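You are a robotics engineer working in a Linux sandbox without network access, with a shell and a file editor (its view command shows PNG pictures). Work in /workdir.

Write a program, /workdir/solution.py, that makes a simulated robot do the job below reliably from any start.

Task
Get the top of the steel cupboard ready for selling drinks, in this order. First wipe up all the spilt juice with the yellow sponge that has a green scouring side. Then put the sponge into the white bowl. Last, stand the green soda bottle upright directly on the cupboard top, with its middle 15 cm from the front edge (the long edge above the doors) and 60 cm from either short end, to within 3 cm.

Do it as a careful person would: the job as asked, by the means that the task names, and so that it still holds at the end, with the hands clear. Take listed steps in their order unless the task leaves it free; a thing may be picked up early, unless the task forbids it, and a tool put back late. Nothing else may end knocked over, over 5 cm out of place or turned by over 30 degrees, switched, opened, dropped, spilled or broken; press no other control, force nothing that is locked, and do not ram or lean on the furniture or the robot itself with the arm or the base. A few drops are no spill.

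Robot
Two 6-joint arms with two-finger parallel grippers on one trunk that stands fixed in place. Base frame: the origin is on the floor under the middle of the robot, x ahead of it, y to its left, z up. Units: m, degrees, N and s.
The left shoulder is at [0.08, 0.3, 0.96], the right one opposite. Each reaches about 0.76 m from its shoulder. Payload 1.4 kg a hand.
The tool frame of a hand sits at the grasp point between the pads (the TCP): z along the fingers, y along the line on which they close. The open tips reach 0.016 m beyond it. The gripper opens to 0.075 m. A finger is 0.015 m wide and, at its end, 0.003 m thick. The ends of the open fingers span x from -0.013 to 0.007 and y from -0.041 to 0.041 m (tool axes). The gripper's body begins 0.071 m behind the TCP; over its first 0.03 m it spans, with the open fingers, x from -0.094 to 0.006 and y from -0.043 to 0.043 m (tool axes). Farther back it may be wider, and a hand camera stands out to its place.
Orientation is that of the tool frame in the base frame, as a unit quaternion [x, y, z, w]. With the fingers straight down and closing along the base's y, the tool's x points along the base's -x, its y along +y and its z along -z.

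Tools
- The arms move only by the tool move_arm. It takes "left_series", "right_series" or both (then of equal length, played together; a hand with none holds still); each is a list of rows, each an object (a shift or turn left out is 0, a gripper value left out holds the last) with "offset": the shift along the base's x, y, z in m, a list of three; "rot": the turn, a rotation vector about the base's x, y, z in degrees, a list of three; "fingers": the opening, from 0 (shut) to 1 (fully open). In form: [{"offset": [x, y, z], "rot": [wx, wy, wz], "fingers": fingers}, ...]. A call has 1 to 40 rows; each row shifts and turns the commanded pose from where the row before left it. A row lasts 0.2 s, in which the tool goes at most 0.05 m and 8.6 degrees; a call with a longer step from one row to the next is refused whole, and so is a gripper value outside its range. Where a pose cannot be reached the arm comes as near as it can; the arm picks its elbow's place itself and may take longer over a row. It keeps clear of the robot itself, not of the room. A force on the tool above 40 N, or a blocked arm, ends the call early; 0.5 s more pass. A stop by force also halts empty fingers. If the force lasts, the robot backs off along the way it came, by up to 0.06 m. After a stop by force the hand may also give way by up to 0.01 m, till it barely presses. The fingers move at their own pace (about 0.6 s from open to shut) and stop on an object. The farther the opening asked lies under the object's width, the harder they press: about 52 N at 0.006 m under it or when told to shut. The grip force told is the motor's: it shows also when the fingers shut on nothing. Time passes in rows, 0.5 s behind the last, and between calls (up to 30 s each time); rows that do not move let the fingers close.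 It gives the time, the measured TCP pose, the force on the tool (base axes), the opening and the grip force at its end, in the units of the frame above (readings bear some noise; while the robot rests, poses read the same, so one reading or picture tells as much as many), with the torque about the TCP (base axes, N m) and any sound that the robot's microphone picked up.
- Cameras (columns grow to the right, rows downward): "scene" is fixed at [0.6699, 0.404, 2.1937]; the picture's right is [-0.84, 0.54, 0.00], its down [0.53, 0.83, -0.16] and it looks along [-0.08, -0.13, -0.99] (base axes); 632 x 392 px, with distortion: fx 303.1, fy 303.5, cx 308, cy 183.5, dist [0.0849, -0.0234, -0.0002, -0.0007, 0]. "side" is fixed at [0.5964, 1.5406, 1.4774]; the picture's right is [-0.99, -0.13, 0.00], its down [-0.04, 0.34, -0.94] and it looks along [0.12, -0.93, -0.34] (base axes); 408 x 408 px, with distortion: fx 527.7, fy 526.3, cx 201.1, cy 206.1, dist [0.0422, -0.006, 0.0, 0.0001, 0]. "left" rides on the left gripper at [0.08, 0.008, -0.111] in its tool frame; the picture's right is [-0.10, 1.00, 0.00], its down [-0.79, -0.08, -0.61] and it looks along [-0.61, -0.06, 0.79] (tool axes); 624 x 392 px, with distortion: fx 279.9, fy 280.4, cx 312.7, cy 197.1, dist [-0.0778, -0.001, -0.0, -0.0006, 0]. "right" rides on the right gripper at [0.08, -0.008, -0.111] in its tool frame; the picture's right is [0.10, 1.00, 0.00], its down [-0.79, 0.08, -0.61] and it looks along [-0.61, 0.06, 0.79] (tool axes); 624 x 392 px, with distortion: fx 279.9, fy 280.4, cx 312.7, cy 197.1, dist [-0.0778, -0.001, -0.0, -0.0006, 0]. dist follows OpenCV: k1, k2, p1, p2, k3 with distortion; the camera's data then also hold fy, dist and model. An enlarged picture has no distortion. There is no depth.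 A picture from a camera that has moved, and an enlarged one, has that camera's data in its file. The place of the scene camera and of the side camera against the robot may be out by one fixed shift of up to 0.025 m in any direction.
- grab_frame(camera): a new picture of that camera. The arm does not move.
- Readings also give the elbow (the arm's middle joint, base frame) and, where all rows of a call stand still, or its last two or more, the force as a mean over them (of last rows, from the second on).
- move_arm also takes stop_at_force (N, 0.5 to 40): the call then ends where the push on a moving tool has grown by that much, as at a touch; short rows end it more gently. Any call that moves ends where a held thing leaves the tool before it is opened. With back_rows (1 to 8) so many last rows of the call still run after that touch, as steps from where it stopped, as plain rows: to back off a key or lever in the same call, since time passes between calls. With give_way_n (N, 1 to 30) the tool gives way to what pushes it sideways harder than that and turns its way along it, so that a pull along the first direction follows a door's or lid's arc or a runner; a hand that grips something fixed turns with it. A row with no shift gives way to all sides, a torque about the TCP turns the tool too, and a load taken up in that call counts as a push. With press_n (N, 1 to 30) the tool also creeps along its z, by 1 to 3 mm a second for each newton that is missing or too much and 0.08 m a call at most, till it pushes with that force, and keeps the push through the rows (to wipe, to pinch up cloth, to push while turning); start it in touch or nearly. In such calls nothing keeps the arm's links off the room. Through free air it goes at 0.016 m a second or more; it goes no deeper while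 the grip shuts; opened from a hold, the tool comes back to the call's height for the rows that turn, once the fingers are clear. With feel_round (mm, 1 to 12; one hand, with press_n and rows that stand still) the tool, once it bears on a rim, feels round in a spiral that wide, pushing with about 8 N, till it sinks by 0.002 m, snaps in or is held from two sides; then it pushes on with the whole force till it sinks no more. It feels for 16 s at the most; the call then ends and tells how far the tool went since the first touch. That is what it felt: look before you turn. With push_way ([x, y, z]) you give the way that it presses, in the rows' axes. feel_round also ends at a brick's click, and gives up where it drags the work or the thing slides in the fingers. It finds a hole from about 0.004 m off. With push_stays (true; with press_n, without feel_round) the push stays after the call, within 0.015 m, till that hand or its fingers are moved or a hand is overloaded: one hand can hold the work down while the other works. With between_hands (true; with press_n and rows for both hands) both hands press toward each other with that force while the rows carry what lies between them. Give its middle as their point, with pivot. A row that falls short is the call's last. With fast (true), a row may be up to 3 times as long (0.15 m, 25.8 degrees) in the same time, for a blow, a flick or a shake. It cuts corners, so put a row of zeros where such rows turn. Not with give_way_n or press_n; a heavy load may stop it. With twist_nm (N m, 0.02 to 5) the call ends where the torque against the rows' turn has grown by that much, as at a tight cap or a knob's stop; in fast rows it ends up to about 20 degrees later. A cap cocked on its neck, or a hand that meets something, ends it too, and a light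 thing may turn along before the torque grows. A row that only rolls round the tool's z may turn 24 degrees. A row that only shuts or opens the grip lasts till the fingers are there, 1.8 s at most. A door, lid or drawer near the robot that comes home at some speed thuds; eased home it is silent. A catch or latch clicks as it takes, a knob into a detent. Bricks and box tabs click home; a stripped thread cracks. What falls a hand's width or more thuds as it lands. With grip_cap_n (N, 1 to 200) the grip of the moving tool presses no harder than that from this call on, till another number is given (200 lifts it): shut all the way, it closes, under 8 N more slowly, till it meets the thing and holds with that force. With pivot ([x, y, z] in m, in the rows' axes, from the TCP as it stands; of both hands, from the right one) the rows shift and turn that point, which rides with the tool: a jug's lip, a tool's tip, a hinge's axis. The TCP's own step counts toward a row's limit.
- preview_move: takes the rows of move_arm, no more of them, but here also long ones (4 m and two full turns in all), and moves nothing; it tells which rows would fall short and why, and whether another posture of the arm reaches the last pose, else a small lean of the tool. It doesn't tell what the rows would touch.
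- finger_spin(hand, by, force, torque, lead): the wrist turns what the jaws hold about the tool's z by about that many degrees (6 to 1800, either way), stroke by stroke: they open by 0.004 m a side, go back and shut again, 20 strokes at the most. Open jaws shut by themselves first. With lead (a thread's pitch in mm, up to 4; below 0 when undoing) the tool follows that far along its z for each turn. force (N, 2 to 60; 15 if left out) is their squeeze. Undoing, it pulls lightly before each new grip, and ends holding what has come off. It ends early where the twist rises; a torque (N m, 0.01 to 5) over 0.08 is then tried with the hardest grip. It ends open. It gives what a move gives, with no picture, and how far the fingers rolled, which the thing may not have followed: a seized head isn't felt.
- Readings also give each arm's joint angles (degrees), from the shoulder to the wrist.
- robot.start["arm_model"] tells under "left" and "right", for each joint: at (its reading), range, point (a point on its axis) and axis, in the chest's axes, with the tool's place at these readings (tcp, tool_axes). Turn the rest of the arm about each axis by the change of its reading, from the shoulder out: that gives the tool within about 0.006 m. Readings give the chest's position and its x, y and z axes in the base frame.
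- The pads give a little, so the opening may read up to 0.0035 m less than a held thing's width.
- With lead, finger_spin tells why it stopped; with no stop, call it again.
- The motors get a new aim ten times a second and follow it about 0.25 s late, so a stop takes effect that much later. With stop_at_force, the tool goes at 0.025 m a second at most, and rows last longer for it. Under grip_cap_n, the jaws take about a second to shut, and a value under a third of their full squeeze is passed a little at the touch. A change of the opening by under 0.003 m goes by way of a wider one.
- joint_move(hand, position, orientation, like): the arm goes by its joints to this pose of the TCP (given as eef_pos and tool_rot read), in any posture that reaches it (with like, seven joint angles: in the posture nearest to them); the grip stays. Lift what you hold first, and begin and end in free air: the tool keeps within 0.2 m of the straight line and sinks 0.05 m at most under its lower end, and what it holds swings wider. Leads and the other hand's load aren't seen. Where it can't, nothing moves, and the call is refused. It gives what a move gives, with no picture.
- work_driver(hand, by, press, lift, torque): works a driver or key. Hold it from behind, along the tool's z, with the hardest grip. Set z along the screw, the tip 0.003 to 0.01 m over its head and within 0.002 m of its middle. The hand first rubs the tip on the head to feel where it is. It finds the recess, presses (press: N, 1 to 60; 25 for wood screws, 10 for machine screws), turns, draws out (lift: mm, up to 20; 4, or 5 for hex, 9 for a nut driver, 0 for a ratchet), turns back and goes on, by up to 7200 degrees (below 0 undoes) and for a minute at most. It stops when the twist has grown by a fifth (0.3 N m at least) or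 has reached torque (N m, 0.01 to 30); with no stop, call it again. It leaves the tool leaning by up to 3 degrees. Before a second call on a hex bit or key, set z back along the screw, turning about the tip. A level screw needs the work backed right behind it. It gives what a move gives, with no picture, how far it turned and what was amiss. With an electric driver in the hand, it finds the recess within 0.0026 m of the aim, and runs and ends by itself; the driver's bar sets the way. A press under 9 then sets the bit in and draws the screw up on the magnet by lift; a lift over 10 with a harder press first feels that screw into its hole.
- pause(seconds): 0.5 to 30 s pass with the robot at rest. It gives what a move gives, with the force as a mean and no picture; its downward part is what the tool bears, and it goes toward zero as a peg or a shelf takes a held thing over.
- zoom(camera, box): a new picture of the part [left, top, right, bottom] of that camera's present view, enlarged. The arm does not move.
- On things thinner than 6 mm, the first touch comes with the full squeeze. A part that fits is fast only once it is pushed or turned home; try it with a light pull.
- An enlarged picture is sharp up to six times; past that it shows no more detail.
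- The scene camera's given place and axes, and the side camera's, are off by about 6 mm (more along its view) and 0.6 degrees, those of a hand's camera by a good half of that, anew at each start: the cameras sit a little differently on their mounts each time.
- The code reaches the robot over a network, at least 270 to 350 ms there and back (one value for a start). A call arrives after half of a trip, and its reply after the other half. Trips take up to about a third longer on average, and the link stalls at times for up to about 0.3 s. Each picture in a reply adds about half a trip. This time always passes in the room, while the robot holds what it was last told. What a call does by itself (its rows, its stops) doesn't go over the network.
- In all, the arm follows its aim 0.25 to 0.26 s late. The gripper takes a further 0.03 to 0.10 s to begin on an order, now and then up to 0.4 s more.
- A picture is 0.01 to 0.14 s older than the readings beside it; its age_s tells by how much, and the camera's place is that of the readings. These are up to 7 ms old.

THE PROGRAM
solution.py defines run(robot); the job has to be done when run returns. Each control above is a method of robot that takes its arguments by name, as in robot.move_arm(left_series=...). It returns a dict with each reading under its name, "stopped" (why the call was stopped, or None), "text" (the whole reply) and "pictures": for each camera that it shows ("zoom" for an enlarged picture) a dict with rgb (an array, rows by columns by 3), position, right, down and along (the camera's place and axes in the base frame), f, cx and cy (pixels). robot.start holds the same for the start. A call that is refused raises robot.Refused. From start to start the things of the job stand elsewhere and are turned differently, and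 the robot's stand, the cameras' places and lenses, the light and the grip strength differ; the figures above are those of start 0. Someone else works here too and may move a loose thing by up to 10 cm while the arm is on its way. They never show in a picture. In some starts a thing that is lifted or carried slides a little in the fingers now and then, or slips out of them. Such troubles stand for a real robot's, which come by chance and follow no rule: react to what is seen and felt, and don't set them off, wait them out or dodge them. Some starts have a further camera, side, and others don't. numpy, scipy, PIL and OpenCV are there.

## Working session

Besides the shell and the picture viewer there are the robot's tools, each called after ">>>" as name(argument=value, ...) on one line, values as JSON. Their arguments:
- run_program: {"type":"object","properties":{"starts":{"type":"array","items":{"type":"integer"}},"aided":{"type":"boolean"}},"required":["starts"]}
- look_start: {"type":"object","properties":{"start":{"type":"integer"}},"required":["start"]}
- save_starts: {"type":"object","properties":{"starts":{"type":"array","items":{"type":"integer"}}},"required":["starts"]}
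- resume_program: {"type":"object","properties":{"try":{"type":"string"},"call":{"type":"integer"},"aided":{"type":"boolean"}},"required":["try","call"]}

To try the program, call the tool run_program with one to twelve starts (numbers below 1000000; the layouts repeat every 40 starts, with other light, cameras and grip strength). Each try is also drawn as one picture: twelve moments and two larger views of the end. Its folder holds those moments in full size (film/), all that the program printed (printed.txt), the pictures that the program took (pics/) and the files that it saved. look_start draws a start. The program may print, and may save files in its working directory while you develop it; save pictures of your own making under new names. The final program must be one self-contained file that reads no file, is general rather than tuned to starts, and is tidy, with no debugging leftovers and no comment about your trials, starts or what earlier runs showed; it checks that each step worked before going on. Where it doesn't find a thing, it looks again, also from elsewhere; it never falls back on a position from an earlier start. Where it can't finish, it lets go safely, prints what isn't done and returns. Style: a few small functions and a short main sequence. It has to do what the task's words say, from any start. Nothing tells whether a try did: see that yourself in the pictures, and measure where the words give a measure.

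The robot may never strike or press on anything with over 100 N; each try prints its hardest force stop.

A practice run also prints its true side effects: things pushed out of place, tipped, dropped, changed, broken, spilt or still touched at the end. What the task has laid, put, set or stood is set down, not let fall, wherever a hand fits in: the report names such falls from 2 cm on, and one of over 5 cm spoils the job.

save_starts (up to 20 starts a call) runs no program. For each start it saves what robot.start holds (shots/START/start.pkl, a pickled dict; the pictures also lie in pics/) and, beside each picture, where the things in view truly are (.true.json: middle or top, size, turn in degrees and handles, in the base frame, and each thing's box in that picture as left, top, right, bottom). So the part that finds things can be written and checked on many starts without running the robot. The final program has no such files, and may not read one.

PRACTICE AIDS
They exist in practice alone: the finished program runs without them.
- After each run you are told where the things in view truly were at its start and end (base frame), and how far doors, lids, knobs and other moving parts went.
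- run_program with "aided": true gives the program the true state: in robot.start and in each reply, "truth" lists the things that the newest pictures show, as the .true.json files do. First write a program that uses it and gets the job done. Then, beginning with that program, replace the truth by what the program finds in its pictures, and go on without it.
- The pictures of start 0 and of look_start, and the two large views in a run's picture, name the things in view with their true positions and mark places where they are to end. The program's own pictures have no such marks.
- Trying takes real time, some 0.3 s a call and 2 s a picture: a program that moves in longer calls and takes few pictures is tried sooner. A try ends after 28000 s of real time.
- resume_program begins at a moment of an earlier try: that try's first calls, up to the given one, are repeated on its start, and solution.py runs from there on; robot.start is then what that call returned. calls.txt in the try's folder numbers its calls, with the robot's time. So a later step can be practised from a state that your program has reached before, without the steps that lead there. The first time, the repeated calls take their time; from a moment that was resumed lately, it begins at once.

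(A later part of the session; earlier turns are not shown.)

```bash
cd /workdir; sed -n 1,420p solution.py
```

```text
"""Wipe up the juice, put the sponge into the bowl, stand the bottle at its place.

Places are measured in the overhead picture. A hand camera then tells how the
hand really stands against them, so that the errors of both drop out.
"""
from collections import namedtuple
from contextlib import suppress

import cv2
import numpy as np
from scipy import ndimage, optimize, signal
from scipy.spatial.transform import Rotation

TOP = 0.90                          # height of the cupboard top
TOP_LENGTH, TOP_DEPTH = 1.21, 0.60
GOAL_FROM_FRONT = 0.15
EDGE_ROUNDING = 0.005               # the rounded front edge reaches so much farther out than it shows from above
SPONGE_LENGTH, SPONGE_WIDTH, SPONGE_HEIGHT = 0.091, 0.061, 0.031
BOWL_RADIUS, BOWL_HEIGHT = 0.075, 0.068
BOTTLE_HEIGHT, BOTTLE_RADIUS, CAP_RADIUS, BOTTLE_WEIGHT = 0.236, 0.031, 0.016, 5.1
ARM_BASES = {"left": np.array([0.06, 0.3, 0.96]), "right": np.array([0.06, -0.3, 0.96])}
UP = np.array([0.0, 0.0, 1.0])

Top = namedtuple("Top", "front middle")             # x of the front edge, y midway between the ends
Sponge = namedtuple("Sponge", "place heading")
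Hold = namedtuple("Hold", "pitch back height")      # of the hand; the TCP behind a thing's middle and over its foot
Model = namedtuple("Model", "shapes least_green gap lowest")    # convex clouds of points, and how they show


class GiveUp(Exception):
    """A step cannot be finished."""


class Upset(Exception):
    """Something was not as expected; the step starts afresh."""


def unit(heading):
    """Level unit vector for a heading in degrees."""
    return np.array([np.cos(np.radians(heading)), np.sin(np.radians(heading)), 0.0])


def at(place, height):
    """The point at this height over a place on the cupboard top."""
    return np.array([place[0], place[1], TOP + height])


def apart(a, b):
    """Level distance between two places."""
    return float(np.hypot(a[0] - b[0], a[1] - b[1]))


def ring(centre, radius):
    return centre + radius * np.array([unit(a) for a in range(0, 360, 10)])


# ---------------------------------------------------------------- pictures

def lens(pic):
    matrix = np.array([[pic["f"], 0, pic["cx"]], [0, pic.get("fy", pic["f"]), pic["cy"]], [0, 0, 1]])
    return matrix, np.asarray(pic.get("dist", np.zeros(5)), float)


def camera_axes(pic):
    return np.column_stack([pic["right"], pic["down"], pic["along"]])


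def project(pic, points):
    """Pixels of base-frame points; far off the picture for those that the lens cannot see."""
    matrix, (k1, k2, p1, p2, k3) = lens(pic)
    x, y, z = np.moveaxis((points - pic["position"]) @ camera_axes(pic), -1, 0)
    seen = np.hypot(x, y) < 1.9 * z
    x, y = x / np.where(seen, z, 1), y / np.where(seen, z, 1)
    r2 = x * x + y * y
    grow = 1 + r2 * (k1 + r2 * (k2 + r2 * k3))
    u = x * grow + 2 * p1 * x * y + p2 * (r2 + 2 * x * x)
    v = y * grow + 2 * p2 * x * y + p1 * (r2 + 2 * y * y)
    pixels = np.stack([u, v], -1) * np.diag(matrix)[:2] + matrix[:2, 2]
    return np.where(seen[..., None], pixels, -1e4)


def carried(pic, start, end):
    """A hand camera's picture, its place and axes carried along from one pose of the hand to another."""
    turn = end[1] @ start[1].T
    return {**pic, "position": end[0] + turn @ (pic["position"] - start[0]),
            **{axis: turn @ pic[axis] for axis in ("right", "down", "along")}}


def brightness_at(pic, points, blur):
    u, v = np.moveaxis(project(pic, points).astype(np.float32), -1, 0)
    bright = np.log(cv2.GaussianBlur(pic["rgb"][..., 0], (0, 0), blur) + np.float32(10))
    return cv2.remap(bright, u, v, cv2.INTER_LINEAR, borderMode=cv2.BORDER_REPLICATE)


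def tints(rgb, ground):
    """Redness, blueness and brightness of each pixel against the plain ground among the marked pixels."""
    logs = np.log(rgb.astype(np.float32) + 4)
    red, blue, bright = logs[..., 0] - logs[..., 1], logs[..., 2] - logs[..., 1], logs[..., 1]
    ground = ground & (bright > 3.9) & (red > -0.1) & (red < 0.45) & (blue > -0.4) & (blue < 0.05)
    if ground.sum() < 200:
        return red - 0.12, blue + 0.12, bright - 5.0
    return tuple(layer - np.median(layer[ground]) for layer in (red, blue, bright))


def greenness(red, blue):
    return np.minimum(-red, 0.1 - blue)


def sponge_colours(plan):
    return (greenness(plan.red, plan.blue) > 0.2) | (plan.blue < -0.55)


def blobs(mask, least):
    """The connected parts of a mask that have at least so many pixels."""
    labels, _ = ndimage.label(mask)
    sizes = np.bincount(labels.ravel())
    return [labels == k for k in np.flatnonzero(sizes >= least) if k]


class Plan:
    """A picture redrawn as a plan of one level plane: rows run along x, columns along y."""

    def __init__(self, pic, height, centre, half, step=0.002):
        self.step = step
        half = np.broadcast_to(half, 2)
        self.x, self.y = np.meshgrid(*(centre[k] + np.arange(-half[k], half[k], step) for k in (0, 1)),
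                                     indexing="ij")
        pixels = project(pic, np.dstack([self.x, self.y, np.full_like(self.x, TOP + height)]))
        self.seen = ((pixels >= 1) & (pixels <= np.array(pic["rgb"].shape[1::-1]) - 2)).all(-1)
        u, v = np.moveaxis(pixels.astype(np.float32), -1, 0)
        smooth = cv2.GaussianBlur(pic["rgb"], (0, 0), 0.7)
        rgb = cv2.remap(smooth, u, v, cv2.INTER_LINEAR, borderMode=cv2.BORDER_REPLICATE)
        inner = self.within(centre, min(half.min(), 0.2))
        self.red, self.blue, self.bright = tints(rgb, self.seen & inner)

    def cells(self, length):
        return max(1, int(round(length / self.step)))

    def within(self, place, radius):
        return np.hypot(self.x - place[0], self.y - place[1]) <= radius

    def on(self, top, margin):
        return (self.seen & (self.x > top.front + margin) & (self.x < top.front + TOP_DEPTH - margin)
                & (abs(self.y - top.middle) < TOP_LENGTH / 2 - margin))

    def grown(self, mask, length):
        return ndimage.distance_transform_edt(~mask) * self.step <= length if mask.any() else mask

    def points(self, mask):
        return np.column_stack([self.x[mask], self.y[mask]])

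    def peak(self, score):
        k = np.unravel_index(np.argmax(score), score.shape)
        return np.array([self.x[k], self.y[k]]), score[k]

    def offsets(self, radius):
        line = np.arange(-self.cells(radius), self.cells(radius) + 1) * self.step
        return np.meshgrid(line, line, indexing="ij")


def plan_of_top(pic, height, top):
    return Plan(pic, height, (top.front + 0.18, top.middle), (0.33, 0.62))


# ---------------------------------------------------------------- finding things

def slopes(layer, axis):
    """The rise of a layer along an axis, as a mean over a short piece of straight edge."""
    return ndimage.gaussian_filter(layer, np.roll([1.3, 4], axis), order=(1 - axis, axis))


def front_edge(plan):
    """The x of the innermost long edge at which steel begins (or None), and for each y how surely it runs there."""
    xs, ys = plan.x[:, 0], plan.y[0]
    rises = np.tanh(slopes(plan.bright - 2 * plan.red, 0) / 0.04) * ndimage.binary_erosion(plan.seen, iterations=4)
    rows = rises[:, abs(ys - ys.mean()) < 0.3].mean(1) * (xs < xs.mean())
    if rows.max() < 0.3:
        return None, None
    band = abs(xs - xs[rows > 0.67 * rows.max()].max()) < 0.011
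    front = np.average(xs, weights=np.maximum(rows - 0.7 * rows[band].max(), 0) * band)
    return front, rises[abs(xs - front) < 0.007].max(0)


def find_top(pic):
    """The cupboard top. Its ends are two cross edges with the front edge between, and no such edge just inside them."""
    def crossing(depth, least):
        rows = (xs > front + 0.005) & (xs < front + depth)
        return edges[rows].sum(0) / np.maximum(clear[rows].sum(0), plan.cells(least))

    plan = Plan(pic, 0, (0.70, 0.1), (0.40, 0.9))
    xs, ys = plan.x[:, 0], plan.y[0]
    front, sure = front_edge(plan)
    if front is None:
        return None
    coloured = ndimage.binary_opening((plan.red > 0.4) | sponge_colours(plan), iterations=2)
    clear = ndimage.binary_erosion(plan.seen, iterations=3) & ~plan.grown(coloured, 0.014)
    power = slopes(plan.bright, 1) ** 2 + 4 * slopes(plan.red, 1) ** 2
    edges = power / (power + 0.02 ** 2) * clear
    corner = np.minimum(crossing(0.035, 0.02), crossing(0.2, 0.04))
    end = corner + crossing(TOP_DEPTH - 0.03, 0.15)
    rival = ndimage.maximum_filter1d(corner, plan.cells(0.22))
    as_left, as_right = (end - np.roll(rival, way * plan.cells(0.122)) for way in (1, -1))
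    covered = 5 * plan.step * np.cumsum((sure - 0.4) * clear[abs(xs - front).argmin()])
    misfit = 0.5 * ((ys[:, None] - ys - TOP_LENGTH) / 0.02) ** 2
    pairs = (as_left + covered)[:, None] + as_right - covered - misfit
    left, right = np.unravel_index(pairs.argmax(), pairs.shape)
    weights = np.clip(end[[left, right]], 0.4, 1.0) - 0.4
    if not weights.any():
        return None
    return Top(front, np.average([ys[left] - TOP_LENGTH / 2, ys[right] + TOP_LENGTH / 2], weights=weights))


def rectangle(points):
    """Middle, length, width and heading of the smallest rectangle round some points."""
    middle, (length, width), heading = cv2.minAreaRect((1000 * points).astype(np.float32))
    if length < width:
        length, width, heading = width, length, heading + 90
    return np.array(middle) / 1000, length / 1000, width / 1000, heading


def find_sponge(pic, top):
    """The sponge, by the size of its green side."""
    plan = plan_of_top(pic, SPONGE_HEIGHT - 0.003, top)
    for blob in blobs((greenness(plan.red, plan.blue) > 0.2) & plan.on(top, -0.04), 600):
        place, length, width, heading = rectangle(plan.points(blob))
        filled = blob.sum() * plan.step ** 2 / (length * width)
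        if abs(length - SPONGE_LENGTH) < 0.012 and abs(width - SPONGE_WIDTH) < 0.012 and filled > 0.8:
            return Sponge(place, heading)
    return None


def find_bowl(pic, top, near=None):
    """The middle of the bowl: a circle of its rim's size, sharper than a shadow, white inside where it shows."""
    def slope(blur):
        return sum(way * ndimage.gaussian_filter(plan.bright, blur, order=order)
                   for way, order in ((1, (1, 0)), (1j, (0, 1))))

    def mean_over(layer, weights):
        return signal.fftconvolve(layer, weights / abs(weights).sum(), "same").real

    plan = plan_of_top(pic, BOWL_HEIGHT, top)
    hiding = ndimage.binary_opening(sponge_colours(plan) | (plan.bright < -0.8), iterations=2)
    clear = plan.seen & ~plan.grown(hiding, 0.009)
    sharp = slope(0.8) - 0.8 * slope(2)
    edges = sharp ** 2 / (abs(sharp) ** 2 + 0.012 ** 2) * clear
    dx, dy = plan.offsets(BOWL_RADIUS + 0.01)
    rim = np.exp(-0.5 * ((np.hypot(dx, dy) - BOWL_RADIUS) / 0.0025) ** 2)
    inside = (abs(np.hypot(dx, dy) - BOWL_RADIUS + 0.01) < 0.004) * 1.0
    roundness = mean_over(edges, rim * np.exp(-2j * np.arctan2(dy, dx))) / np.maximum(mean_over(clear * 1.0, rim), 0.7)
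    coloured = clear & ((abs(plan.red) > 0.13) | (abs(plan.blue) > 0.13))
    region = plan.within(ARM_BASES["left"], 0.9) if near is None else plan.within(near, 0.115)
    place, score = plan.peak(roundness * (mean_over(coloured * 1.0, inside) < 0.5) * plan.on(top, 0) * region)
    return place if score > 0.25 else None


def find_bottle(pic, top):
    """The place of the upright bottle, by its round, bright green cap."""
    plan = plan_of_top(pic, BOTTLE_HEIGHT, top)
    green = np.clip(greenness(plan.red, plan.blue) / 0.4, 0, 1) * np.clip(np.exp(plan.bright) / 0.5, 0, 1)
    radius = np.hypot(*plan.offsets(0.03))
    disc, around = radius < CAP_RADIUS - 0.002, (radius > CAP_RADIUS + 0.003) & (radius < 0.027)
    score = signal.fftconvolve(green * plan.seen, disc / disc.sum() - around / around.sum(), "same")
    place, best = plan.peak(score * plan.on(top, 0))
    return place if best > 0.65 else None


def juice_mask(plan, top):
    """Cells that are more orange than the steel round them, away from yellow and green things."""
    orange = plan.red - plan.blue
    coarse = ndimage.median_filter(orange[::plan.cells(0.01), ::plan.cells(0.01)], 17, mode="reflect")
    excess = orange - np.clip(cv2.resize(coarse, orange.shape[::-1]), -0.1, 0.15)
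    others = (plan.blue < -0.55) | (greenness(plan.red, plan.blue) > 0.15) | (plan.bright < -0.9)
    return ((excess > 0.13) & (plan.red > 0.03) & (plan.blue < -0.05) & (plan.bright > -0.65)
            & plan.on(top, 0.008) & ~plan.grown(others, 0.008))


def find_juice(pic, top):
    """Points all over the spill."""
    plan = plan_of_top(pic, 0, top)
    mask = ndimage.binary_opening(juice_mask(plan, top), iterations=2)
    orange = plan.red - plan.blue

    def contrast(blob):
        return (orange[blob].mean() - np.percentile(orange[plan.grown(blob, 0.012) & ~blob], 75)) * blob.sum() ** 0.5

    parts = blobs(mask, 100)
    return plan.points(max(parts, key=contrast)) if parts else None




# ---------------------------------------------------------------- the hand camera against known shapes

COMPASS = np.array([unit(a)[:2] for a in range(0, 360, 15)])


def sponge_model(sponge):
    """The green layer of the sponge."""
    ways = np.array([unit(a)[:2] for a in range(5, 360, 10)])
    flat = np.sign(ways) * [SPONGE_LENGTH / 2 - 0.0045, SPONGE_WIDTH / 2 - 0.0045] + 0.006 * ways
    flat = flat @ [unit(sponge.heading), unit(sponge.heading + 90)]
    layer = np.vstack([flat + at(sponge.place, SPONGE_HEIGHT - depth) for depth in (0, 0.008)])
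    return Model([layer], least_green=0.25, gap=1, lowest=-1.1)


def bottle_model(place):
    """The bottle's cap and its filled body, which the label parts in the picture."""
    cap = [(0.237, 0.014), (0.235, 0.0155), (0.222, 0.0155)]
    body = [(0.153, 0.029), (0.14, 0.031), (0.122, 0.0328), (0.01, 0.032)]
    return Model([np.vstack([ring(at(place, height), radius) for height, radius in rings]) for rings in (cap, body)],
                 least_green=0.1, gap=25, lowest=-0.2)


def mount_error(pic, width):
    """How far sideways of its given place a hand's camera sits, told by the inner edges of the dark fingertips."""
    x, y = np.meshgrid(np.linspace(-0.008, 0.001, 10), np.linspace(-0.011, 0.011, 89), indexing="ij")
    edges = []
    for side in (1, -1):
        profile = brightness_at(pic, np.dstack([x, y + side * width / 2, np.full_like(x, 0.016)]), 0.8).mean(0)
        edges.append(y[0, np.argmin(side * np.gradient(profile))])
    return -np.mean(edges) if -0.005 < edges[0] - edges[1] < 0.008 else 0.0


def green_outlines(pic, model):
    """The outlines of the green patches in a hand camera's picture."""
    smooth = cv2.GaussianBlur(pic["rgb"], (0, 0), 0.7)
    red, blue, _ = tints(smooth, smooth[..., 1] > 70)
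    green = (red + blue < -0.2) & (red < -model.least_green) & (smooth[..., 1] > 20)
    green = ndimage.binary_opening(green, np.ones((3, 3))).astype(np.uint8)
    joined = cv2.morphologyEx(green, cv2.MORPH_CLOSE, np.ones((model.gap, model.gap), np.uint8))
    outlines, _ = cv2.findContours(joined, cv2.RETR_EXTERNAL, cv2.CHAIN_APPROX_NONE)
    return [outline[:, 0] for outline in outlines if len(outline) > 40]


def matching_outline(pic, outlines, shape):
    """The outline that is most like a shape in place and size, or None."""
    def extent(pixels):
        hull = cv2.convexHull(np.clip(pixels, 0, pic["rgb"].shape[1::-1]).astype(np.float32))[:, 0]
        return (hull.min(0) + hull.max(0)) / 2, np.log(cv2.contourArea(hull) + 1)

    middle, size = extent(project(pic, shape))
    costs = [np.sum(((m - middle) / 70) ** 2) + ((s - size) / 0.6) ** 2 for m, s in map(extent, outlines)]
    return outlines[np.argmin(costs)] if costs and min(costs) < 4 else None


def fit_hand(pic, tcp, model, leeway):
    """The shift and the twist about the TCP with which the camera would see the shapes as it does, or None.

    Each shape is compared by how far it reaches across the picture in all directions.
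    """
    outlines = green_outlines(pic, model)
    upward = camera_axes(pic)[2, :2] / np.linalg.norm(camera_axes(pic)[2, :2])
    seen = []
    for shape in model.shapes:
        outline = matching_outline(pic, outlines, shape)
        if outline is None:
            return None
        reach = cv2.undistortPoints(outline[:, None].astype(float), *lens(pic))[:, 0] @ COMPASS.T * pic["f"]
        at_border = ((outline < 4) | (outline > np.array(pic["rgb"].shape[1::-1]) - 5)).any(1)
        clear = (reach.max(0) > reach[at_border].max(0, initial=-1e4) + 1.5) & (COMPASS @ upward > model.lowest)
        seen.append((shape, COMPASS[clear], reach.max(0)[clear] + 0.5))

    def misfit(change):
        twist = Rotation.from_rotvec(change[3:], degrees=True).as_matrix()
        eye, axes = tcp + change[:3] + twist @ (pic["position"] - tcp), twist @ camera_axes(pic)
        views = [((shape - eye) @ axes, ways, reach) for shape, ways, reach in seen]
        return np.concatenate([(view[:, :2] / view[:, 2:] @ ways.T).max(0) * pic["f"] - reach
                               for view, ways, reach in views])

    if sum(len(reach) for _, _, reach in seen) < 10:
        return None
    doubt, change = np.array([leeway, leeway, 0.012, 2.5, 2.5, 2.5]), np.zeros(6)
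    for tolerance in (30, 5, 1):
        change = optimize.least_squares(lambda x: np.r_[np.arcsinh(misfit(x) / tolerance) * tolerance, x / doubt],
                                        change, x_scale=doubt).x
    if np.median(abs(misfit(change))) > 2.5:
        return None
    return change[:3], Rotation.from_rotvec(change[3:], degrees=True).as_matrix()


# ---------------------------------------------------------------- the arms

UPPER_ARM, FOREARM, WRIST, FOREARM_KINK = 0.264, 0.25224, 0.0738, 13.76
SHOULDER_OUT, WRIST_TO_TCP = 0.02, np.array([0.044, 0.0, 0.1665])
HAND_LEVER = WRIST_TO_TCP + [0, 0, WRIST]
LOWEST_JOINTS, HIGHEST_JOINTS = np.array([-140, -85, 28, -86, -86, -115]), np.array([140, 115, 170, 86, 86, 115])
STIFFNESS = np.array([80, 80, 80, 10, 10, 10])                  # N m per radian
STICTION = np.array([0.25, 0.75, 0.65, 0.6, 0.3, 0.3])          # degrees that each joint trails its aim


def tool(heading, pitch):
    """The axes of a hand that points along a heading, raised by pitch from straight down."""
    return Rotation.from_euler("ZY", [heading, 180 - pitch], degrees=True).as_matrix()


def turn_between(start, end):
    return Rotation.from_matrix(end @ start.T).as_rotvec(degrees=True)


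def turned(axes, turn):
    return Rotation.from_rotvec(turn, degrees=True).as_matrix() @ axes


def eased(count):
    """Shares of a way that starts and ends gently."""
    return (1 - np.cos(np.linspace(0, np.pi, count + 1)[1:])) / 2


def quickening(count):
    """Shares of a way that starts gently and ends at speed."""
    return 2 * eased(2 * count)[:count]


def joints_for(base, place, axes):
    """The six joint angles for a TCP pose; with a straight elbow where it lies out of reach."""
    x, y, z = place - axes @ WRIST_TO_TCP - base
    swing = np.arctan2(y, x)
    lean, yaw, roll = (Rotation.from_euler("z", -swing) * Rotation.from_matrix(axes)).as_euler("YXZ")
    lean = (lean + np.pi / 4) % (2 * np.pi) - np.pi / 4
    out, up = np.hypot(x, y) - SHOULDER_OUT - WRIST * np.sin(lean), z - WRIST * np.cos(lean)
```

```bash
cd /workdir; sed -n 420,760p solution.py
```

```text
    out, up = np.hypot(x, y) - SHOULDER_OUT - WRIST * np.sin(lean), z - WRIST * np.cos(lean)
    bend = np.arccos(np.clip((out ** 2 + up ** 2 - UPPER_ARM ** 2 - FOREARM ** 2) / (2 * UPPER_ARM * FOREARM), -1, 1))
    shoulder = np.arctan2(out, up) - np.arctan2(FOREARM * np.sin(bend), UPPER_ARM + FOREARM * np.cos(bend))
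    elbow = bend + np.radians(FOREARM_KINK)
    return np.degrees([swing, shoulder, elbow, lean - shoulder - elbow, yaw, roll])


def pose_for(base, joints):
    swing, shoulder, elbow, wrist, yaw, roll = np.radians(joints)
    leans = np.array([shoulder, shoulder + elbow - np.radians(FOREARM_KINK), shoulder + elbow + wrist])
    links = np.array([UPPER_ARM, FOREARM, WRIST])
    axes = (Rotation.from_euler("z", swing) * Rotation.from_euler("YXZ", [leans[2], yaw, roll])).as_matrix()
    out = SHOULDER_OUT + links @ np.sin(leans)
    return base + out * unit(joints[0]) + links @ np.cos(leans) * UP + axes @ WRIST_TO_TCP, axes


def sag_per_newton(base, joints):
    """The degrees by which each joint's aim must lead to bear one newton at the TCP."""
    height = pose_for(base, joints)[0][2]
    levers = np.array([pose_for(base, joints + step)[0][2] - height for step in 0.1 * np.eye(6)]) / np.radians(0.1)
    return np.degrees(levers / STIFFNESS)


class Arm:
    """One arm. Its poses are those of the overhead picture: the readings, shifted and twisted at the wrist."""

    def __init__(self, robot, name):
        self.robot, self.name, self.reading = robot, name, robot.start
        self.base = ARM_BASES[name]
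        self.side = np.sign(self.base[1])
        self.shift, self.twist = np.zeros(3), np.eye(3)
        self.aim = self.read()
        self.load, self.trim = 0.0, np.zeros(6)
        self.holding = self.aim_unsure = False
        self.camera = carried(robot.start["pictures"][name], self.read(), (np.zeros(3), np.eye(3)))
        self.camera_error = np.array([0, mount_error(self.camera, self.width()), 0])
        self.camera["position"] = self.camera["position"] + self.camera_error

    def read(self):
        return (np.array(self.reading[self.name + "_eef_pos"]),
                Rotation.from_quat(self.reading[self.name + "_tool_rot"]).as_matrix())

    def pose(self):
        place, axes = self.read()
        return place + self.shift + (axes @ self.twist - axes) @ HAND_LEVER, axes @ self.twist

    def width(self):
        return self.reading[self.name + "_width"]

    def outward(self, place):
        """The heading from the arm's base to a place."""
        return np.degrees(np.arctan2(place[1] - self.base[1], place[0] - self.base[0]))

    def joints(self, place, axes):
        read_axes = axes @ self.twist.T
        return joints_for(self.base, place - self.shift + (read_axes - axes) @ HAND_LEVER, read_axes)

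    def reaches(self, place, axes, margin=0):
        joints = self.joints(place, axes)
        return (joints > LOWEST_JOINTS + margin).all() and (joints < HIGHEST_JOINTS - margin).all()

    def nearest_joints(self, place, axes):
        """The joint angles for a pose, drawn in toward the arm's base as far as is needed."""
        for back in np.arange(0, 0.06, 0.001):
            joints = self.joints(place - back * unit(self.outward(place)), axes)
            if joints[2] >= LOWEST_JOINTS[2]:
                return np.clip(joints, LOWEST_JOINTS, HIGHEST_JOINTS)
        raise Upset("the place is out of reach")

    def send(self, poses, fingers=None, **options):
        """Command these aims one after the other; a stop or a lost hold is an upset."""
        rows = []
        for place, axes in poses:
            offset, turn = place - self.aim[0], turn_between(self.aim[1], axes)
            parts = 1 + int(max(np.linalg.norm(offset) / 0.049, np.linalg.norm(turn) / 8.5))
            row = {"offset": (offset / parts).tolist(), "rot": (turn / parts).tolist()}
            rows += parts * [row if fingers is None else {**row, "fingers": fingers}]
            self.aim = place, axes
        for first in range(0, len(rows), 40):
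            self.reading = self.robot.move_arm(**{self.name + "_series": rows[first:first + 40]}, **options)
            self.aim_unsure |= "out of reach" in self.reading["text"]
            if self.reading["stopped"]:
                self.aim, self.load, self.aim_unsure = self.read(), 0.0, True
                raise Upset(f"the {self.name} arm stopped: {self.reading['stopped']}")
        if self.holding and self.width() < 0.015:
            self.holding = False
            raise Upset("the fingers are empty")

    def follow(self, path, fingers=None):
        """Go through rows of joint angles and load. The aims lead by what friction and the load hold back."""
        now = joints_for(self.base, *self.read())
        lead = joints_for(self.base, *self.aim) - now - self.trim - self.load * sag_per_newton(self.base, now)
        friction = np.clip(lead, -STICTION, STICTION)
        unexplained = lead - friction
        poses = []
        for share, (joints, self.load) in zip(eased(len(path)), path):
            friction, now = np.clip(friction + 4 * (joints - now), -STICTION, STICTION), joints
            lead = friction + self.load * sag_per_newton(self.base, joints) + self.trim + (1 - share) * unexplained
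            poses.append(pose_for(self.base, np.clip(joints + lead, LOWEST_JOINTS - 1.5, HIGHEST_JOINTS + 1.5)))
        self.send(poses, fingers)

    def swing(self, place, axes, fingers=None):
        """Go to a pose by the joints, through free air."""
        start, end = joints_for(self.base, *self.read()), self.nearest_joints(place, axes)
        count = 3 + int(max(30 * np.linalg.norm(place - self.pose()[0]), np.linalg.norm(end - start) / 5.5))
        self.follow([(start + share * (end - start), 0.0) for share in eased(count)], fingers)

    def line(self, start, end):
        """The joint angles along the straight line between two poses, and the degrees gone up to each."""
        turn = turn_between(start[1], end[1])
        joints = np.array([self.nearest_joints(start[0] + share * (end[0] - start[0]), turned(start[1], share * turn))
                           for share in np.linspace(0, 1, 16)])
        return joints, np.r_[0, np.cumsum(np.linalg.norm(np.diff(joints, axis=0), axis=1) + 1e-6)]

    def slide_through(self, legs):
        """Go in straight lines, in one call. Each leg is a pose, the load at its end and its rows' shares of the way.

        The joints, not the hand, start and stop gently: a jolt sets the stretched arm swinging.
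        """
        path, start, start_load = [], self.pose(), self.load
        for end, load, shares in legs:
            joints, gone = self.line(start, end)
            path += [(np.array([np.interp(share * gone[-1], gone, joint) for joint in joints.T]),
                      start_load + share * (load - start_load)) for share in shares]
            start, start_load = end, load
        self.follow(path)

    def slide(self, place, axes=None, speed=0.1, load=0.0):
        """Go to a pose in a straight line. The load is a weight to bear, or below zero a push down."""
        start = self.pose()
        end = place, start[1] if axes is None else axes
        count = max(7.5 * np.linalg.norm(place - start[0]) / speed, self.line(start, end)[1][-1] / 3.5)
        self.slide_through([(end, load, eased(2 + int(count + 1.2 * abs(load - self.load))))])

    def settle(self, place, axes, within=0.003):
        """Trim the aims till the free hand rests at a pose."""
        goal = self.nearest_joints(place, axes)
        for _ in range(3):
            if np.linalg.norm(pose_for(self.base, goal)[0] - self.read()[0]) < within:
                return
            self.trim = np.clip(self.trim + 0.5 * (goal - joints_for(self.base, *self.read())), -1.5, 1.5)
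            self.slide(place, axes, speed=0.05)

    def grip(self, opening, **options):
        self.send([self.aim] * 2, opening, **options)

    def wait(self, seconds):
        self.send([self.aim] * int(seconds / 0.2))

    def picture(self):
        """The hand camera's picture, with the place and axes that the camera has as last seen."""
        pic = self.robot.grab_frame(camera=self.name)["pictures"][self.name]
        place, axes = self.pose()
        return carried(pic, self.read(), (place + axes @ self.camera_error, axes))

    def align(self, model, leeway):
        """Learn from the hand's picture how the hand really stands to a thing; returns by how much that changed."""
        place, axes = self.pose()
        fit = fit_hand(self.picture(), place, model, leeway)
        if fit is None or np.linalg.norm(fit[0][:2]) > 0.015 + 2 * leeway:
            raise Upset("the thing is not where it was")
        self.twist = self.twist @ axes.T @ fit[1] @ axes
        self.shift = self.shift + place + fit[0] - self.pose()[0]
        return np.linalg.norm(fit[0])

    def home_in(self, pose, model, within):
        """Come to rest at a pose before a thing, as the hand's camera sees it."""
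        for _ in range(3):
            self.slide(*pose)
            self.confirm_aim()
            self.settle(*pose)
            if self.align(model, 0.006) < within:
                return

    def confirm_aim(self):
        """In free air, tell the robot the aim outright if a move was stopped or fell short."""
        if self.aim_unsure:
            with suppress(self.robot.Refused):
                self.reading = self.robot.joint_move(hand=self.name, position=self.aim[0].tolist(),
                                                     orientation=Rotation.from_matrix(self.aim[1]).as_quat().tolist(),
                                                     like=self.reading[self.name + "_joint angles"])
                self.aim_unsure = False

    def rest(self):
        """Draw back in front of the cupboard, out of the overhead camera's way."""
        self.shift, self.twist, self.trim = np.zeros(3), np.eye(3), np.zeros(6)
        self.swing(np.array([0.33, 0.35 * self.side, 1.03]), tool(0, 30))
        self.confirm_aim()


# ---------------------------------------------------------------- looking round

class Workplace:
    """The arms, the cameras and the cupboard top."""

    def __init__(self, robot):
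        self.robot = robot
        self.arms = self.left, self.right = Arm(robot, "left"), Arm(robot, "right")
        self.top = None

    def overhead(self):
        return self.robot.grab_frame(camera="scene")["pictures"]["scene"]

    def close_up(self, place, radius):
        pic = self.robot.start["pictures"]["scene"]
        pixels = np.clip(project(pic, ring(at(place, 0.03), radius)), 0, pic["rgb"].shape[1::-1])
        box = [int(v) for v in (*pixels.min(0), *pixels.max(0))]
        return self.robot.zoom(camera="scene", box=box)["pictures"]["zoom"]

    def views(self):
        """Pictures of the top, each from somewhere else."""
        yield self.overhead()
        yield self.overhead()
        for arm in self.arms:
            if not arm.holding:
                for heading in (0, -30 * arm.side):
                    arm.swing(np.array([0.36, 0.25 * arm.side, 1.13]), tool(heading, 28))
                    pic = arm.picture()
                    arm.rest()
                    yield pic
        if "side" in self.robot.start["pictures"]:
            yield self.robot.grab_frame(camera="side")["pictures"]["side"]

    def find(self, name, finder):
        """What a finder makes of the first view that shows the thing."""
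        for pic in self.views():
            found = finder(pic, self.top) if self.top else finder(pic)
            if found is not None:
                return found
        raise GiveUp(f"I cannot find the {name}")


def attempts(step, work, count=6):
    """Run a step till it tells that it is done; after an upset, let go, draw back and begin it again."""
    for _ in range(count):
        try:
            if step():
                return
        except Upset as upset:
            print("Trying again:", upset)
            withdraw(work)
    raise GiveUp("it did not work in several attempts")


def withdraw(work):
    """Set down what the hands hold, let go and draw back."""
    for arm in work.arms:
        place = arm.pose()[0]
        if place[0] > 0.37:
            down, arm.holding = 0.025 * (arm.holding and arm.width() > 0.015), False
            with suppress(Upset):
                arm.slide(place - down * UP, speed=0.04)
            with suppress(Upset):
                arm.grip(1)
            with suppress(Upset):
                arm.slide(place - 0.08 * unit(arm.outward(place)) + 0.04 * UP)
            arm.rest()


# ---------------------------------------------------------------- the sponge

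STEEP = Hold(51, 0.022, 0.025)      # the hold for wiping
BOWL_PITCH = 72                     # the flattest at which the hand's camera clears the top beside the bowl
CARRY_HEIGHT = 0.025


def sponge_pose(place, heading, up=0.0, hold=STEEP):
    """The hand's pose at the rear of a sponge whose underside is so far up over a place."""
    return at(place, hold.height + up) - hold.back * unit(heading), tool(heading, hold.pitch)


def before_sponge(place, heading, up):
    """The hand's pose on the slanting way down to a sponge."""
    return sponge_pose(at(place, 0) - 0.4 * up * unit(heading), heading, up)


def lengthwise(arm, sponge):
    """The heading along the sponge that points away from the arm."""
    outward = arm.outward(sponge.place)
    return outward + (sponge.heading - outward + 90) % 180 - 90


def can_take(arm, place, heading):
    return all(arm.reaches(*before_sponge(place, heading, up)) for up in (0, 0.04))


def free_place(work, pic, wish, farthest):
    """The spot of bare steel with room for the sponge that lies nearest to the wish."""
    plan = plan_of_top(pic, 0, work.top)
    taken = (plan.red + plan.blue > 0.2) | (plan.blue > 0.3) | ~plan.on(work.top, 0.005)
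    bowl = find_bowl(pic, work.top)
    if bowl is not None:
        taken |= plan.within(bowl, BOWL_RADIUS + 0.01)
    room = ndimage.distance_transform_edt(~ndimage.binary_opening(taken, iterations=2)) * plan.step
    beyond = np.maximum(np.hypot(plan.x - work.left.base[0], plan.y - work.left.base[1]) - farthest, 0)
    return plan.peak(4 * np.minimum(room, 0.065) - 4 * beyond - np.hypot(plan.x - wish[0], plan.y - wish[1]))[0]


def draw_nearer(arm, sponge):
    """Draw a far sponge nearer with the shut fingers. The hand lies on its side, and so reaches past the middle."""
    heading = arm.outward(sponge.place)
    axes = tool(heading, 62) @ Rotation.from_euler("z", 90, degrees=True).as_matrix()
    far, near = (at(sponge.place, SPONGE_HEIGHT + 0.008) - back * unit(heading) for back in (0.005, 0.085))
    arm.swing(near + 0.07 * UP, axes, fingers=0)
    arm.slide(far + 0.02 * UP, axes)
    arm.slide(far, axes, load=-3.0)
    arm.slide(near, axes, speed=0.05, load=-3.0)
    arm.slide(near + 0.07 * UP, axes)


def turn_sponge(arm, sponge, goal):
    """With the fingertips on its back, draw the sponge to the goal and turn it to point at the arm."""
    def tips(place, heading, up=0.0):
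        return at(place, SPONGE_HEIGHT + 0.009 + up) - 0.013 * unit(heading), tool(heading, pitch)

    pitch = np.interp(apart(sponge.place - arm.shift[:2], arm.base), [0.6, 0.67], [46, 56])
    outward = arm.outward(sponge.place)
    off = lengthwise(arm, sponge) - arm.outward(goal)
    turn = -np.sign(off) * np.clip(abs(off) - 10, 0, 65)
    headings = [outward - share * turn for share in (0.5, 0.4, 0.3, 0.2, 0.1)]
    heading = next((h for h in headings if arm.reaches(*tips(sponge.place, h, 0.03), 4)), outward)
    while abs(turn) > 5 and not arm.reaches(*tips(goal, heading + turn), 2):
        turn *= 0.9
    arm.swing(*tips(sponge.place, heading, 0.03), fingers=0.5)
    arm.align(sponge_model(sponge), 0.006)
    arm.slide(*tips(sponge.place, heading, 0.01))
    arm.slide(*tips(sponge.place, heading), load=-3.0)
    arm.slide(*tips(goal, heading + turn), speed=0.05, load=-3.0)
    arm.slide(*tips(goal, heading + turn, 0.05))
    arm.grip(1)


def pinch(arm, place, heading, hold):
    """Grip the sponge and lift it. Fingers that sink in far have caught only its upper edge, and go lower."""
    for lower in (0, 0.004, 0.008):
        arm.home_in(before_sponge(place, heading, 0.04), sponge_model(Sponge(place, heading)), 0.0025)
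        arm.slide(*sponge_pose(place, heading, -lower, hold), speed=0.05)
        arm.settle(*sponge_pose(place, heading, -lower, hold), within=0.004)
        arm.grip(0, grip_cap_n=10)
        arm.holding = arm.width() > 0.039
        if arm.holding:
```

```bash
cd /workdir; sed -n 760,1080p solution.py
```

```text
        if arm.holding:
            arm.slide(arm.pose()[0] + 0.033 * UP, speed=0.06)
            return
        arm.grip(1)
    raise Upset("the fingers get no hold of the sponge")


def sponge_has_moved(work, sponge):
    """Whether green shows from above beside the place where the sponge was found; the hand may hide the rest."""
    plan = Plan(work.overhead(), SPONGE_HEIGHT, sponge.place, 0.12)
    beside = plan.seen & plan.within(sponge.place, 0.12) & ~plan.within(sponge.place, 0.06)
    return ndimage.binary_opening(beside & (greenness(plan.red, plan.blue) > 0.2)).sum() > 30


def take_sponge(work):
    """Take the sponge by its long sides. One that lies awkwardly is only shifted; returns whether it is held."""
    arm = work.left
    sponge = work.find("sponge", find_sponge)
    heading, nearer = lengthwise(arm, sponge), free_place(work, work.overhead(), sponge.place, 0.55)
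    handy = can_take(arm, sponge.place, heading)
    arm.swing(*before_sponge(sponge.place, heading if handy else arm.outward(sponge.place), 0.07), fingers=1)
    arm.align(sponge_model(sponge), 0.015)
    if sponge_has_moved(work, sponge):
        raise Upset("the sponge has been moved")
    if handy and can_take(arm, sponge.place, heading):
        pinch(arm, sponge.place, heading, STEEP)
        return True
    if apart(sponge.place - arm.shift[:2], arm.base) > 0.68:
        draw_nearer(arm, sponge)
    else:
        turn_sponge(arm, sponge, nearer)
    arm.rest()
    return False


def carry(arm, place, bowl):
    """Bring the held sponge low over a place, passing in front of the bowl."""
    start = arm.pose()[0]
    start = start + STEEP.back * unit(arm.outward(start))
    stops = [place]
    if min(apart(point, bowl) for point in np.linspace(start[:2], place[:2], 12)) < BOWL_RADIUS + 0.06:
        radius = apart(bowl, arm.base) - BOWL_RADIUS - 0.065
        stops[:0] = [arm.base + min(radius, apart(end, arm.base)) * unit(arm.outward(end)) for end in (start, place)]
    arm.slide(at(arm.pose()[0], STEEP.height + CARRY_HEIGHT))
    for stop in stops:
        arm.slide(*sponge_pose(stop, arm.outward(stop), CARRY_HEIGHT), speed=0.15)


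def sponge_offset(arm, pic, hold):
    """How far the far end of the held sponge is seen from where it should be; zero if it is hidden."""
    place, axes = arm.pose()
    along = axes @ tool(0, hold.pitch)[0]
    end = place + (hold.back + SPONGE_LENGTH / 2) * along + (SPONGE_HEIGHT - hold.height) * UP
    plan = Plan(pic, end[2] - TOP, end, 0.1, 0.001)
    parts = blobs((greenness(plan.red, plan.blue) > 0.2) & plan.seen & plan.within(end, 0.07), 500)
    if not parts:
        return np.zeros(3)
    heading = np.degrees(np.arctan2(along[1], along[0]))
    ways = np.array([unit(heading), unit(heading + 90)])
    ahead, aside = ways[:, :2] @ (plan.points(max(parts, key=np.sum)) - end[:2]).T
    tip = np.percentile(ahead, 98)
    right, left = np.percentile(aside[ahead > tip - 0.02], [2, 98])
    return [tip, (left + right) / 2] @ ways if left - right > SPONGE_WIDTH - 0.015 else np.zeros(3)


def track_sponge(work, hold):
    """Correct the left hand's place by the sponge that it holds, once that is seen to stay put."""
    for _ in range(3):
        pic = work.overhead()
        offset = sponge_offset(work.left, pic, hold)
        work.left.shift = work.left.shift + offset
        if np.linalg.norm(offset) < 0.008:
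            break
        work.left.wait(1.0)
    return pic


def wipe(work, juice, bowl):
    """Draw the sponge sideways over the juice, row by row."""
    arm = work.left
    middle = juice.mean(0)
    heading = arm.outward(middle)
    ways = np.array([unit(heading)[:2], unit(heading + 90)[:2]])
    ahead, aside = ((juice - middle) @ ways.T).T
    spare = SPONGE_LENGTH / 2 - 0.02
    rows = sorted([ahead.min() + spare, ahead.max() - spare])
    sides = [aside.max() + 0.015, aside.min() - 0.015]

    def spot(row, side):
        place = middle + np.array([row, side]) @ ways
        while apart(place + (SPONGE_LENGTH / 2) * ways[0], bowl) < BOWL_RADIUS + 0.005:
            place = place - 0.003 * ways[0]
        return place

    start = spot(rows[0], sides[0] + 0.03)
    carry(arm, start, bowl)
    track_sponge(work, STEEP)
    arm.slide(*sponge_pose(start, heading, 0.003))
    arm.slide(*sponge_pose(start, heading, 0), load=-2.0)
    for row, side in ((0, 1), (1, 1), (1, 0), (0, 0)):
        arm.slide(*sponge_pose(spot(rows[row], sides[side]), heading, 0), speed=0.07, load=-2.0)


def parking_place(work):
    """A free spot for the sponge at the front edge, left of the middle."""
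    return free_place(work, work.overhead(), (work.top.front + 0.07, work.top.middle + 0.19), 0.6)


def wipe_up(work):
    """Wipe till no juice is to be seen."""
    juice = work.find("juice", find_juice)
    middle = juice.mean(0)

    def step():
        nonlocal juice
        if not work.left.holding and not take_sponge(work):
            return False
        bowl = work.find("bowl", find_bowl)
        wipe(work, juice, bowl)
        carry(work.left, parking_place(work), bowl)
        plan = Plan(work.close_up(middle, 0.15), 0, middle, 0.13, 0.001)
        left_over = ndimage.binary_opening(juice_mask(plan, work.top) & plan.within(middle, 0.1), iterations=2)
        if left_over.sum() > 15:
            juice = plan.points(left_over)
        return left_over.sum() <= 15

    attempts(step, work, 10)


def flatten_grip(arm, place, hold):
    """Lay the sponge down and take it again with a flat hand, which reaches farther into the bowl.

    This is done at the front edge, where the hand's camera can hang below the top.
    """
    heading = arm.outward(place)
    arm.slide(*sponge_pose(place, heading, 0), speed=0.05, load=-1.0)
    arm.holding = False
    arm.grip(1)
    pinch(arm, place, heading, hold)


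def bowl_pose(arm, bowl, back, up=0.0, pitch=BOWL_PITCH):
    """The hand's pose at the height of the rim, so far back from the bowl's middle."""
    heading = arm.outward(bowl)
    return at(bowl, BOWL_HEIGHT - 0.002 + up) - back * unit(heading), tool(heading, pitch)


def lay_in_bowl(work, bowl, hold):
    """Bring the sponge over the bowl, as seen from above, lower it in and let go gently."""
    arm = work.left
    arm.slide(at(arm.pose()[0], BOWL_HEIGHT + 0.06))
    for before in (0.1, 0.0, 0.0):
        arm.slide(*bowl_pose(arm, bowl, hold.back + before, 0.06, hold.pitch), speed=0.15)
        seen = find_bowl(track_sponge(work, hold), work.top, near=bowl)
        if seen is not None and apart(seen, bowl) > 0.013:
            bowl = seen
        elif not before:
            break
    arm.slide(*bowl_pose(arm, bowl, hold.back), speed=0.03)
    arm.holding = False
    for opening in (0.7, 0.85, 1.0):
        arm.grip(opening)
    arm.slide(*bowl_pose(arm, bowl, hold.back + 0.03, 0.06, hold.pitch))
    arm.rest()


def stow_sponge(work):
    """Lay the sponge into the bowl, till it is seen there. For a far bowl it is held nearer to its end."""
    arm = work.left

    def step():
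        if not arm.holding:
            if sponge_in_bowl(work):
                return True
            if not take_sponge(work):
                return False
        bowl, place = work.find("bowl", find_bowl), parking_place(work)
        if apart(place, arm.pose()[0]) > STEEP.back + 0.02:
            carry(arm, place, bowl)
        backs = (back for back in (0.024, 0.029, 0.034) if arm.reaches(*bowl_pose(arm, bowl, back + 0.01)))
        hold = Hold(84, next(backs, 0.039), 0.021)
        flatten_grip(arm, place, hold)
        try:
            lay_in_bowl(work, bowl, hold)
        finally:
            if arm.holding:
                for up in (0.1, 0.025):
                    arm.slide(*sponge_pose(place, arm.outward(place), up, hold))
        return False

    attempts(step, work, 8)


def sponge_in_bowl(work):
    """Whether a close-up shows the sponge inside the bowl's rim, and next to nothing of it outside."""
    bowl = work.find("bowl", find_bowl)
    plan = Plan(work.close_up(bowl, 0.15), 0.05, bowl, 0.13)
    sponge = sponge_colours(plan) & plan.seen
    inside = (sponge & plan.within(bowl, BOWL_RADIUS)).sum() * plan.step ** 2
    outside = (sponge & plan.within(bowl, BOWL_RADIUS + 0.03)).sum() * plan.step ** 2 - inside
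    return inside > 0.4 * SPONGE_LENGTH * SPONGE_WIDTH and outside < 0.15 * inside


# ---------------------------------------------------------------- the bottle

WAIST = Hold(76, -0.008, 0.085)
BOTTLE_CLEARANCE, LOADED_REACH = 0.022, 0.69


def bottle_pose(arm, place, back=0.0, up=0.0):
    """The hand's pose at the waist of a bottle that stands at a place, or so far back and up from it."""
    heading = arm.outward(place)
    return at(place, WAIST.height + up) - (WAIST.back + back) * unit(heading), tool(heading, WAIST.pitch)


def take_bottle(work, arm, place):
    """Grip the bottle at its waist; higher if it leans, lest the camera touch the top. Returns by how much."""
    arm.swing(*bottle_pose(arm, place, 0.13, 0.04), fingers=1)
    arm.align(bottle_model(place), 0.015)
    arm.home_in(bottle_pose(arm, place, 0.09, 0.035), bottle_model(place), 0.006)
    higher = np.interp(np.linalg.norm(turn_between(np.eye(3), arm.twist)), [7, 13], [0, 0.02])
    arm.slide(*bottle_pose(arm, place, 0.05, higher), speed=0.05)
    arm.settle(*bottle_pose(arm, place, 0.05, higher))
    seen = find_bottle(work.overhead(), work.top)
    if seen is not None and apart(seen, place) > 0.01:
        raise Upset("the bottle has been moved")
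    arm.slide(*bottle_pose(arm, place, 0, higher), speed=0.05)
    arm.grip(0, grip_cap_n=200)
    arm.holding = True
    return higher


def label_view(arm):
    """The near side of the held bottle, unrolled: a row for each millimetre, from just over the fingers down."""
    down, angle = np.meshgrid(np.arange(-0.016, 0.08, 0.001), np.radians(np.arange(-44, 45, 2)), indexing="ij")
    points = np.dstack([WAIST.back - BOTTLE_RADIUS * np.cos(angle), BOTTLE_RADIUS * np.sin(angle), -down])
    view = brightness_at({**arm.camera, "rgb": arm.picture()["rgb"]}, points @ tool(0, WAIST.pitch), 1.5)
    return view - cv2.GaussianBlur(view, (0, 0), 5)


def slid_down(arm, first_view):
    """How far the bottle has slid down in the fingers since a view of its label."""
    likeness = cv2.matchTemplate(label_view(arm), first_view[4:40, 7:-7], cv2.TM_CCOEFF_NORMED).max(1)
    if likeness.max() < 0.4 or likeness.argmax() > 46 or arm.width() < 0.045:
        raise Upset("the bottle has slipped")
    return 0.001 * (likeness.argmax() - 4)


def move_bottle(arm, place, goal, higher):
    """Carry the bottle low, set it down and let go.

    It leaves its plate in short stages, and is raised anew wherever it has slid, so that it drags nothing along.
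    The loaded arm trails its aim far and would count as blocked when idle, so those stages end at speed.
    """
    def leg(spot, shares):
        return bottle_pose(arm, spot, up=higher + slid + BOTTLE_CLEARANCE), BOTTLE_WEIGHT, shares

    stages = [place + 0.032 * k * (goal - place) / apart(place, goal) for k in range(5)]
    stages = stages if apart(place, goal) > 0.14 else []
    first_view, slid = label_view(arm), 0.0
    legs = [(arm.pose(), BOTTLE_WEIGHT, eased(8))]
    while stages:
        place = stages[0]
        arm.slide_through([*legs, leg(place, quickening(4))])
        before, slid, legs = slid, max(slid, slid_down(arm, first_view)), []
        if slid - before < 0.008:
            stages, legs = stages[1:], [leg(place, eased(5))]
    down = [(bottle_pose(arm, goal, up=higher + slid - 0.004), load, eased(7)) for load in (BOTTLE_WEIGHT, 0.0)]
    arm.slide_through([*legs, leg(place, eased(5)), leg(goal, eased(12)), *down])
    arm.holding = False
    arm.grip(0.85)
    arm.grip(1)
    arm.slide(arm.pose()[0] - 0.1 * unit(arm.outward(goal)), speed=0.06)
    arm.rest()


def stand_bottle(work):
    """Stand the bottle at its place, by way of a spot that both arms reach if need be, till it is seen there."""
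    goal = np.array([work.top.front - EDGE_ROUNDING + GOAL_FROM_FRONT, work.top.middle])
    between = np.array([work.top.front + 0.08, np.clip(0, goal[1] - 0.05, goal[1] + 0.05)])

    def too_far(arm):
        return apart(goal, arm.base) > LOADED_REACH

    def step():
        place = work.find("bottle", find_bottle)
        if apart(place, goal) < 0.014:
            return True
        arm = min(work.arms, key=lambda arm: apart(place, arm.base) + 0.05 * too_far(arm))
        move_bottle(arm, place, between if too_far(arm) else goal, take_bottle(work, arm, place))
        return False

    attempts(step, work, 10)


# ---------------------------------------------------------------- the job

def run(robot):
    work = Workplace(robot)
    steps = [(wipe_up, "wiping up the juice"), (stow_sponge, "putting the sponge into the bowl"),
             (stand_bottle, "standing the bottle at its place")]
    try:
        for arm in work.arms:
            arm.slide(arm.pose()[0] + [-0.02, 0, 0.08], speed=0.2)
            arm.rest()
        work.top = work.find("cupboard top", find_top)
        while steps:
            steps[0][0](work)
            steps.pop(0)
        print("The job is done.")
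    except (GiveUp, Upset, robot.Refused) as trouble:
        print(f"Not done: {'; '.join(words for _, words in steps)} ({trouble}).")
        with suppress(Upset, robot.Refused):
            withdraw(work)
```

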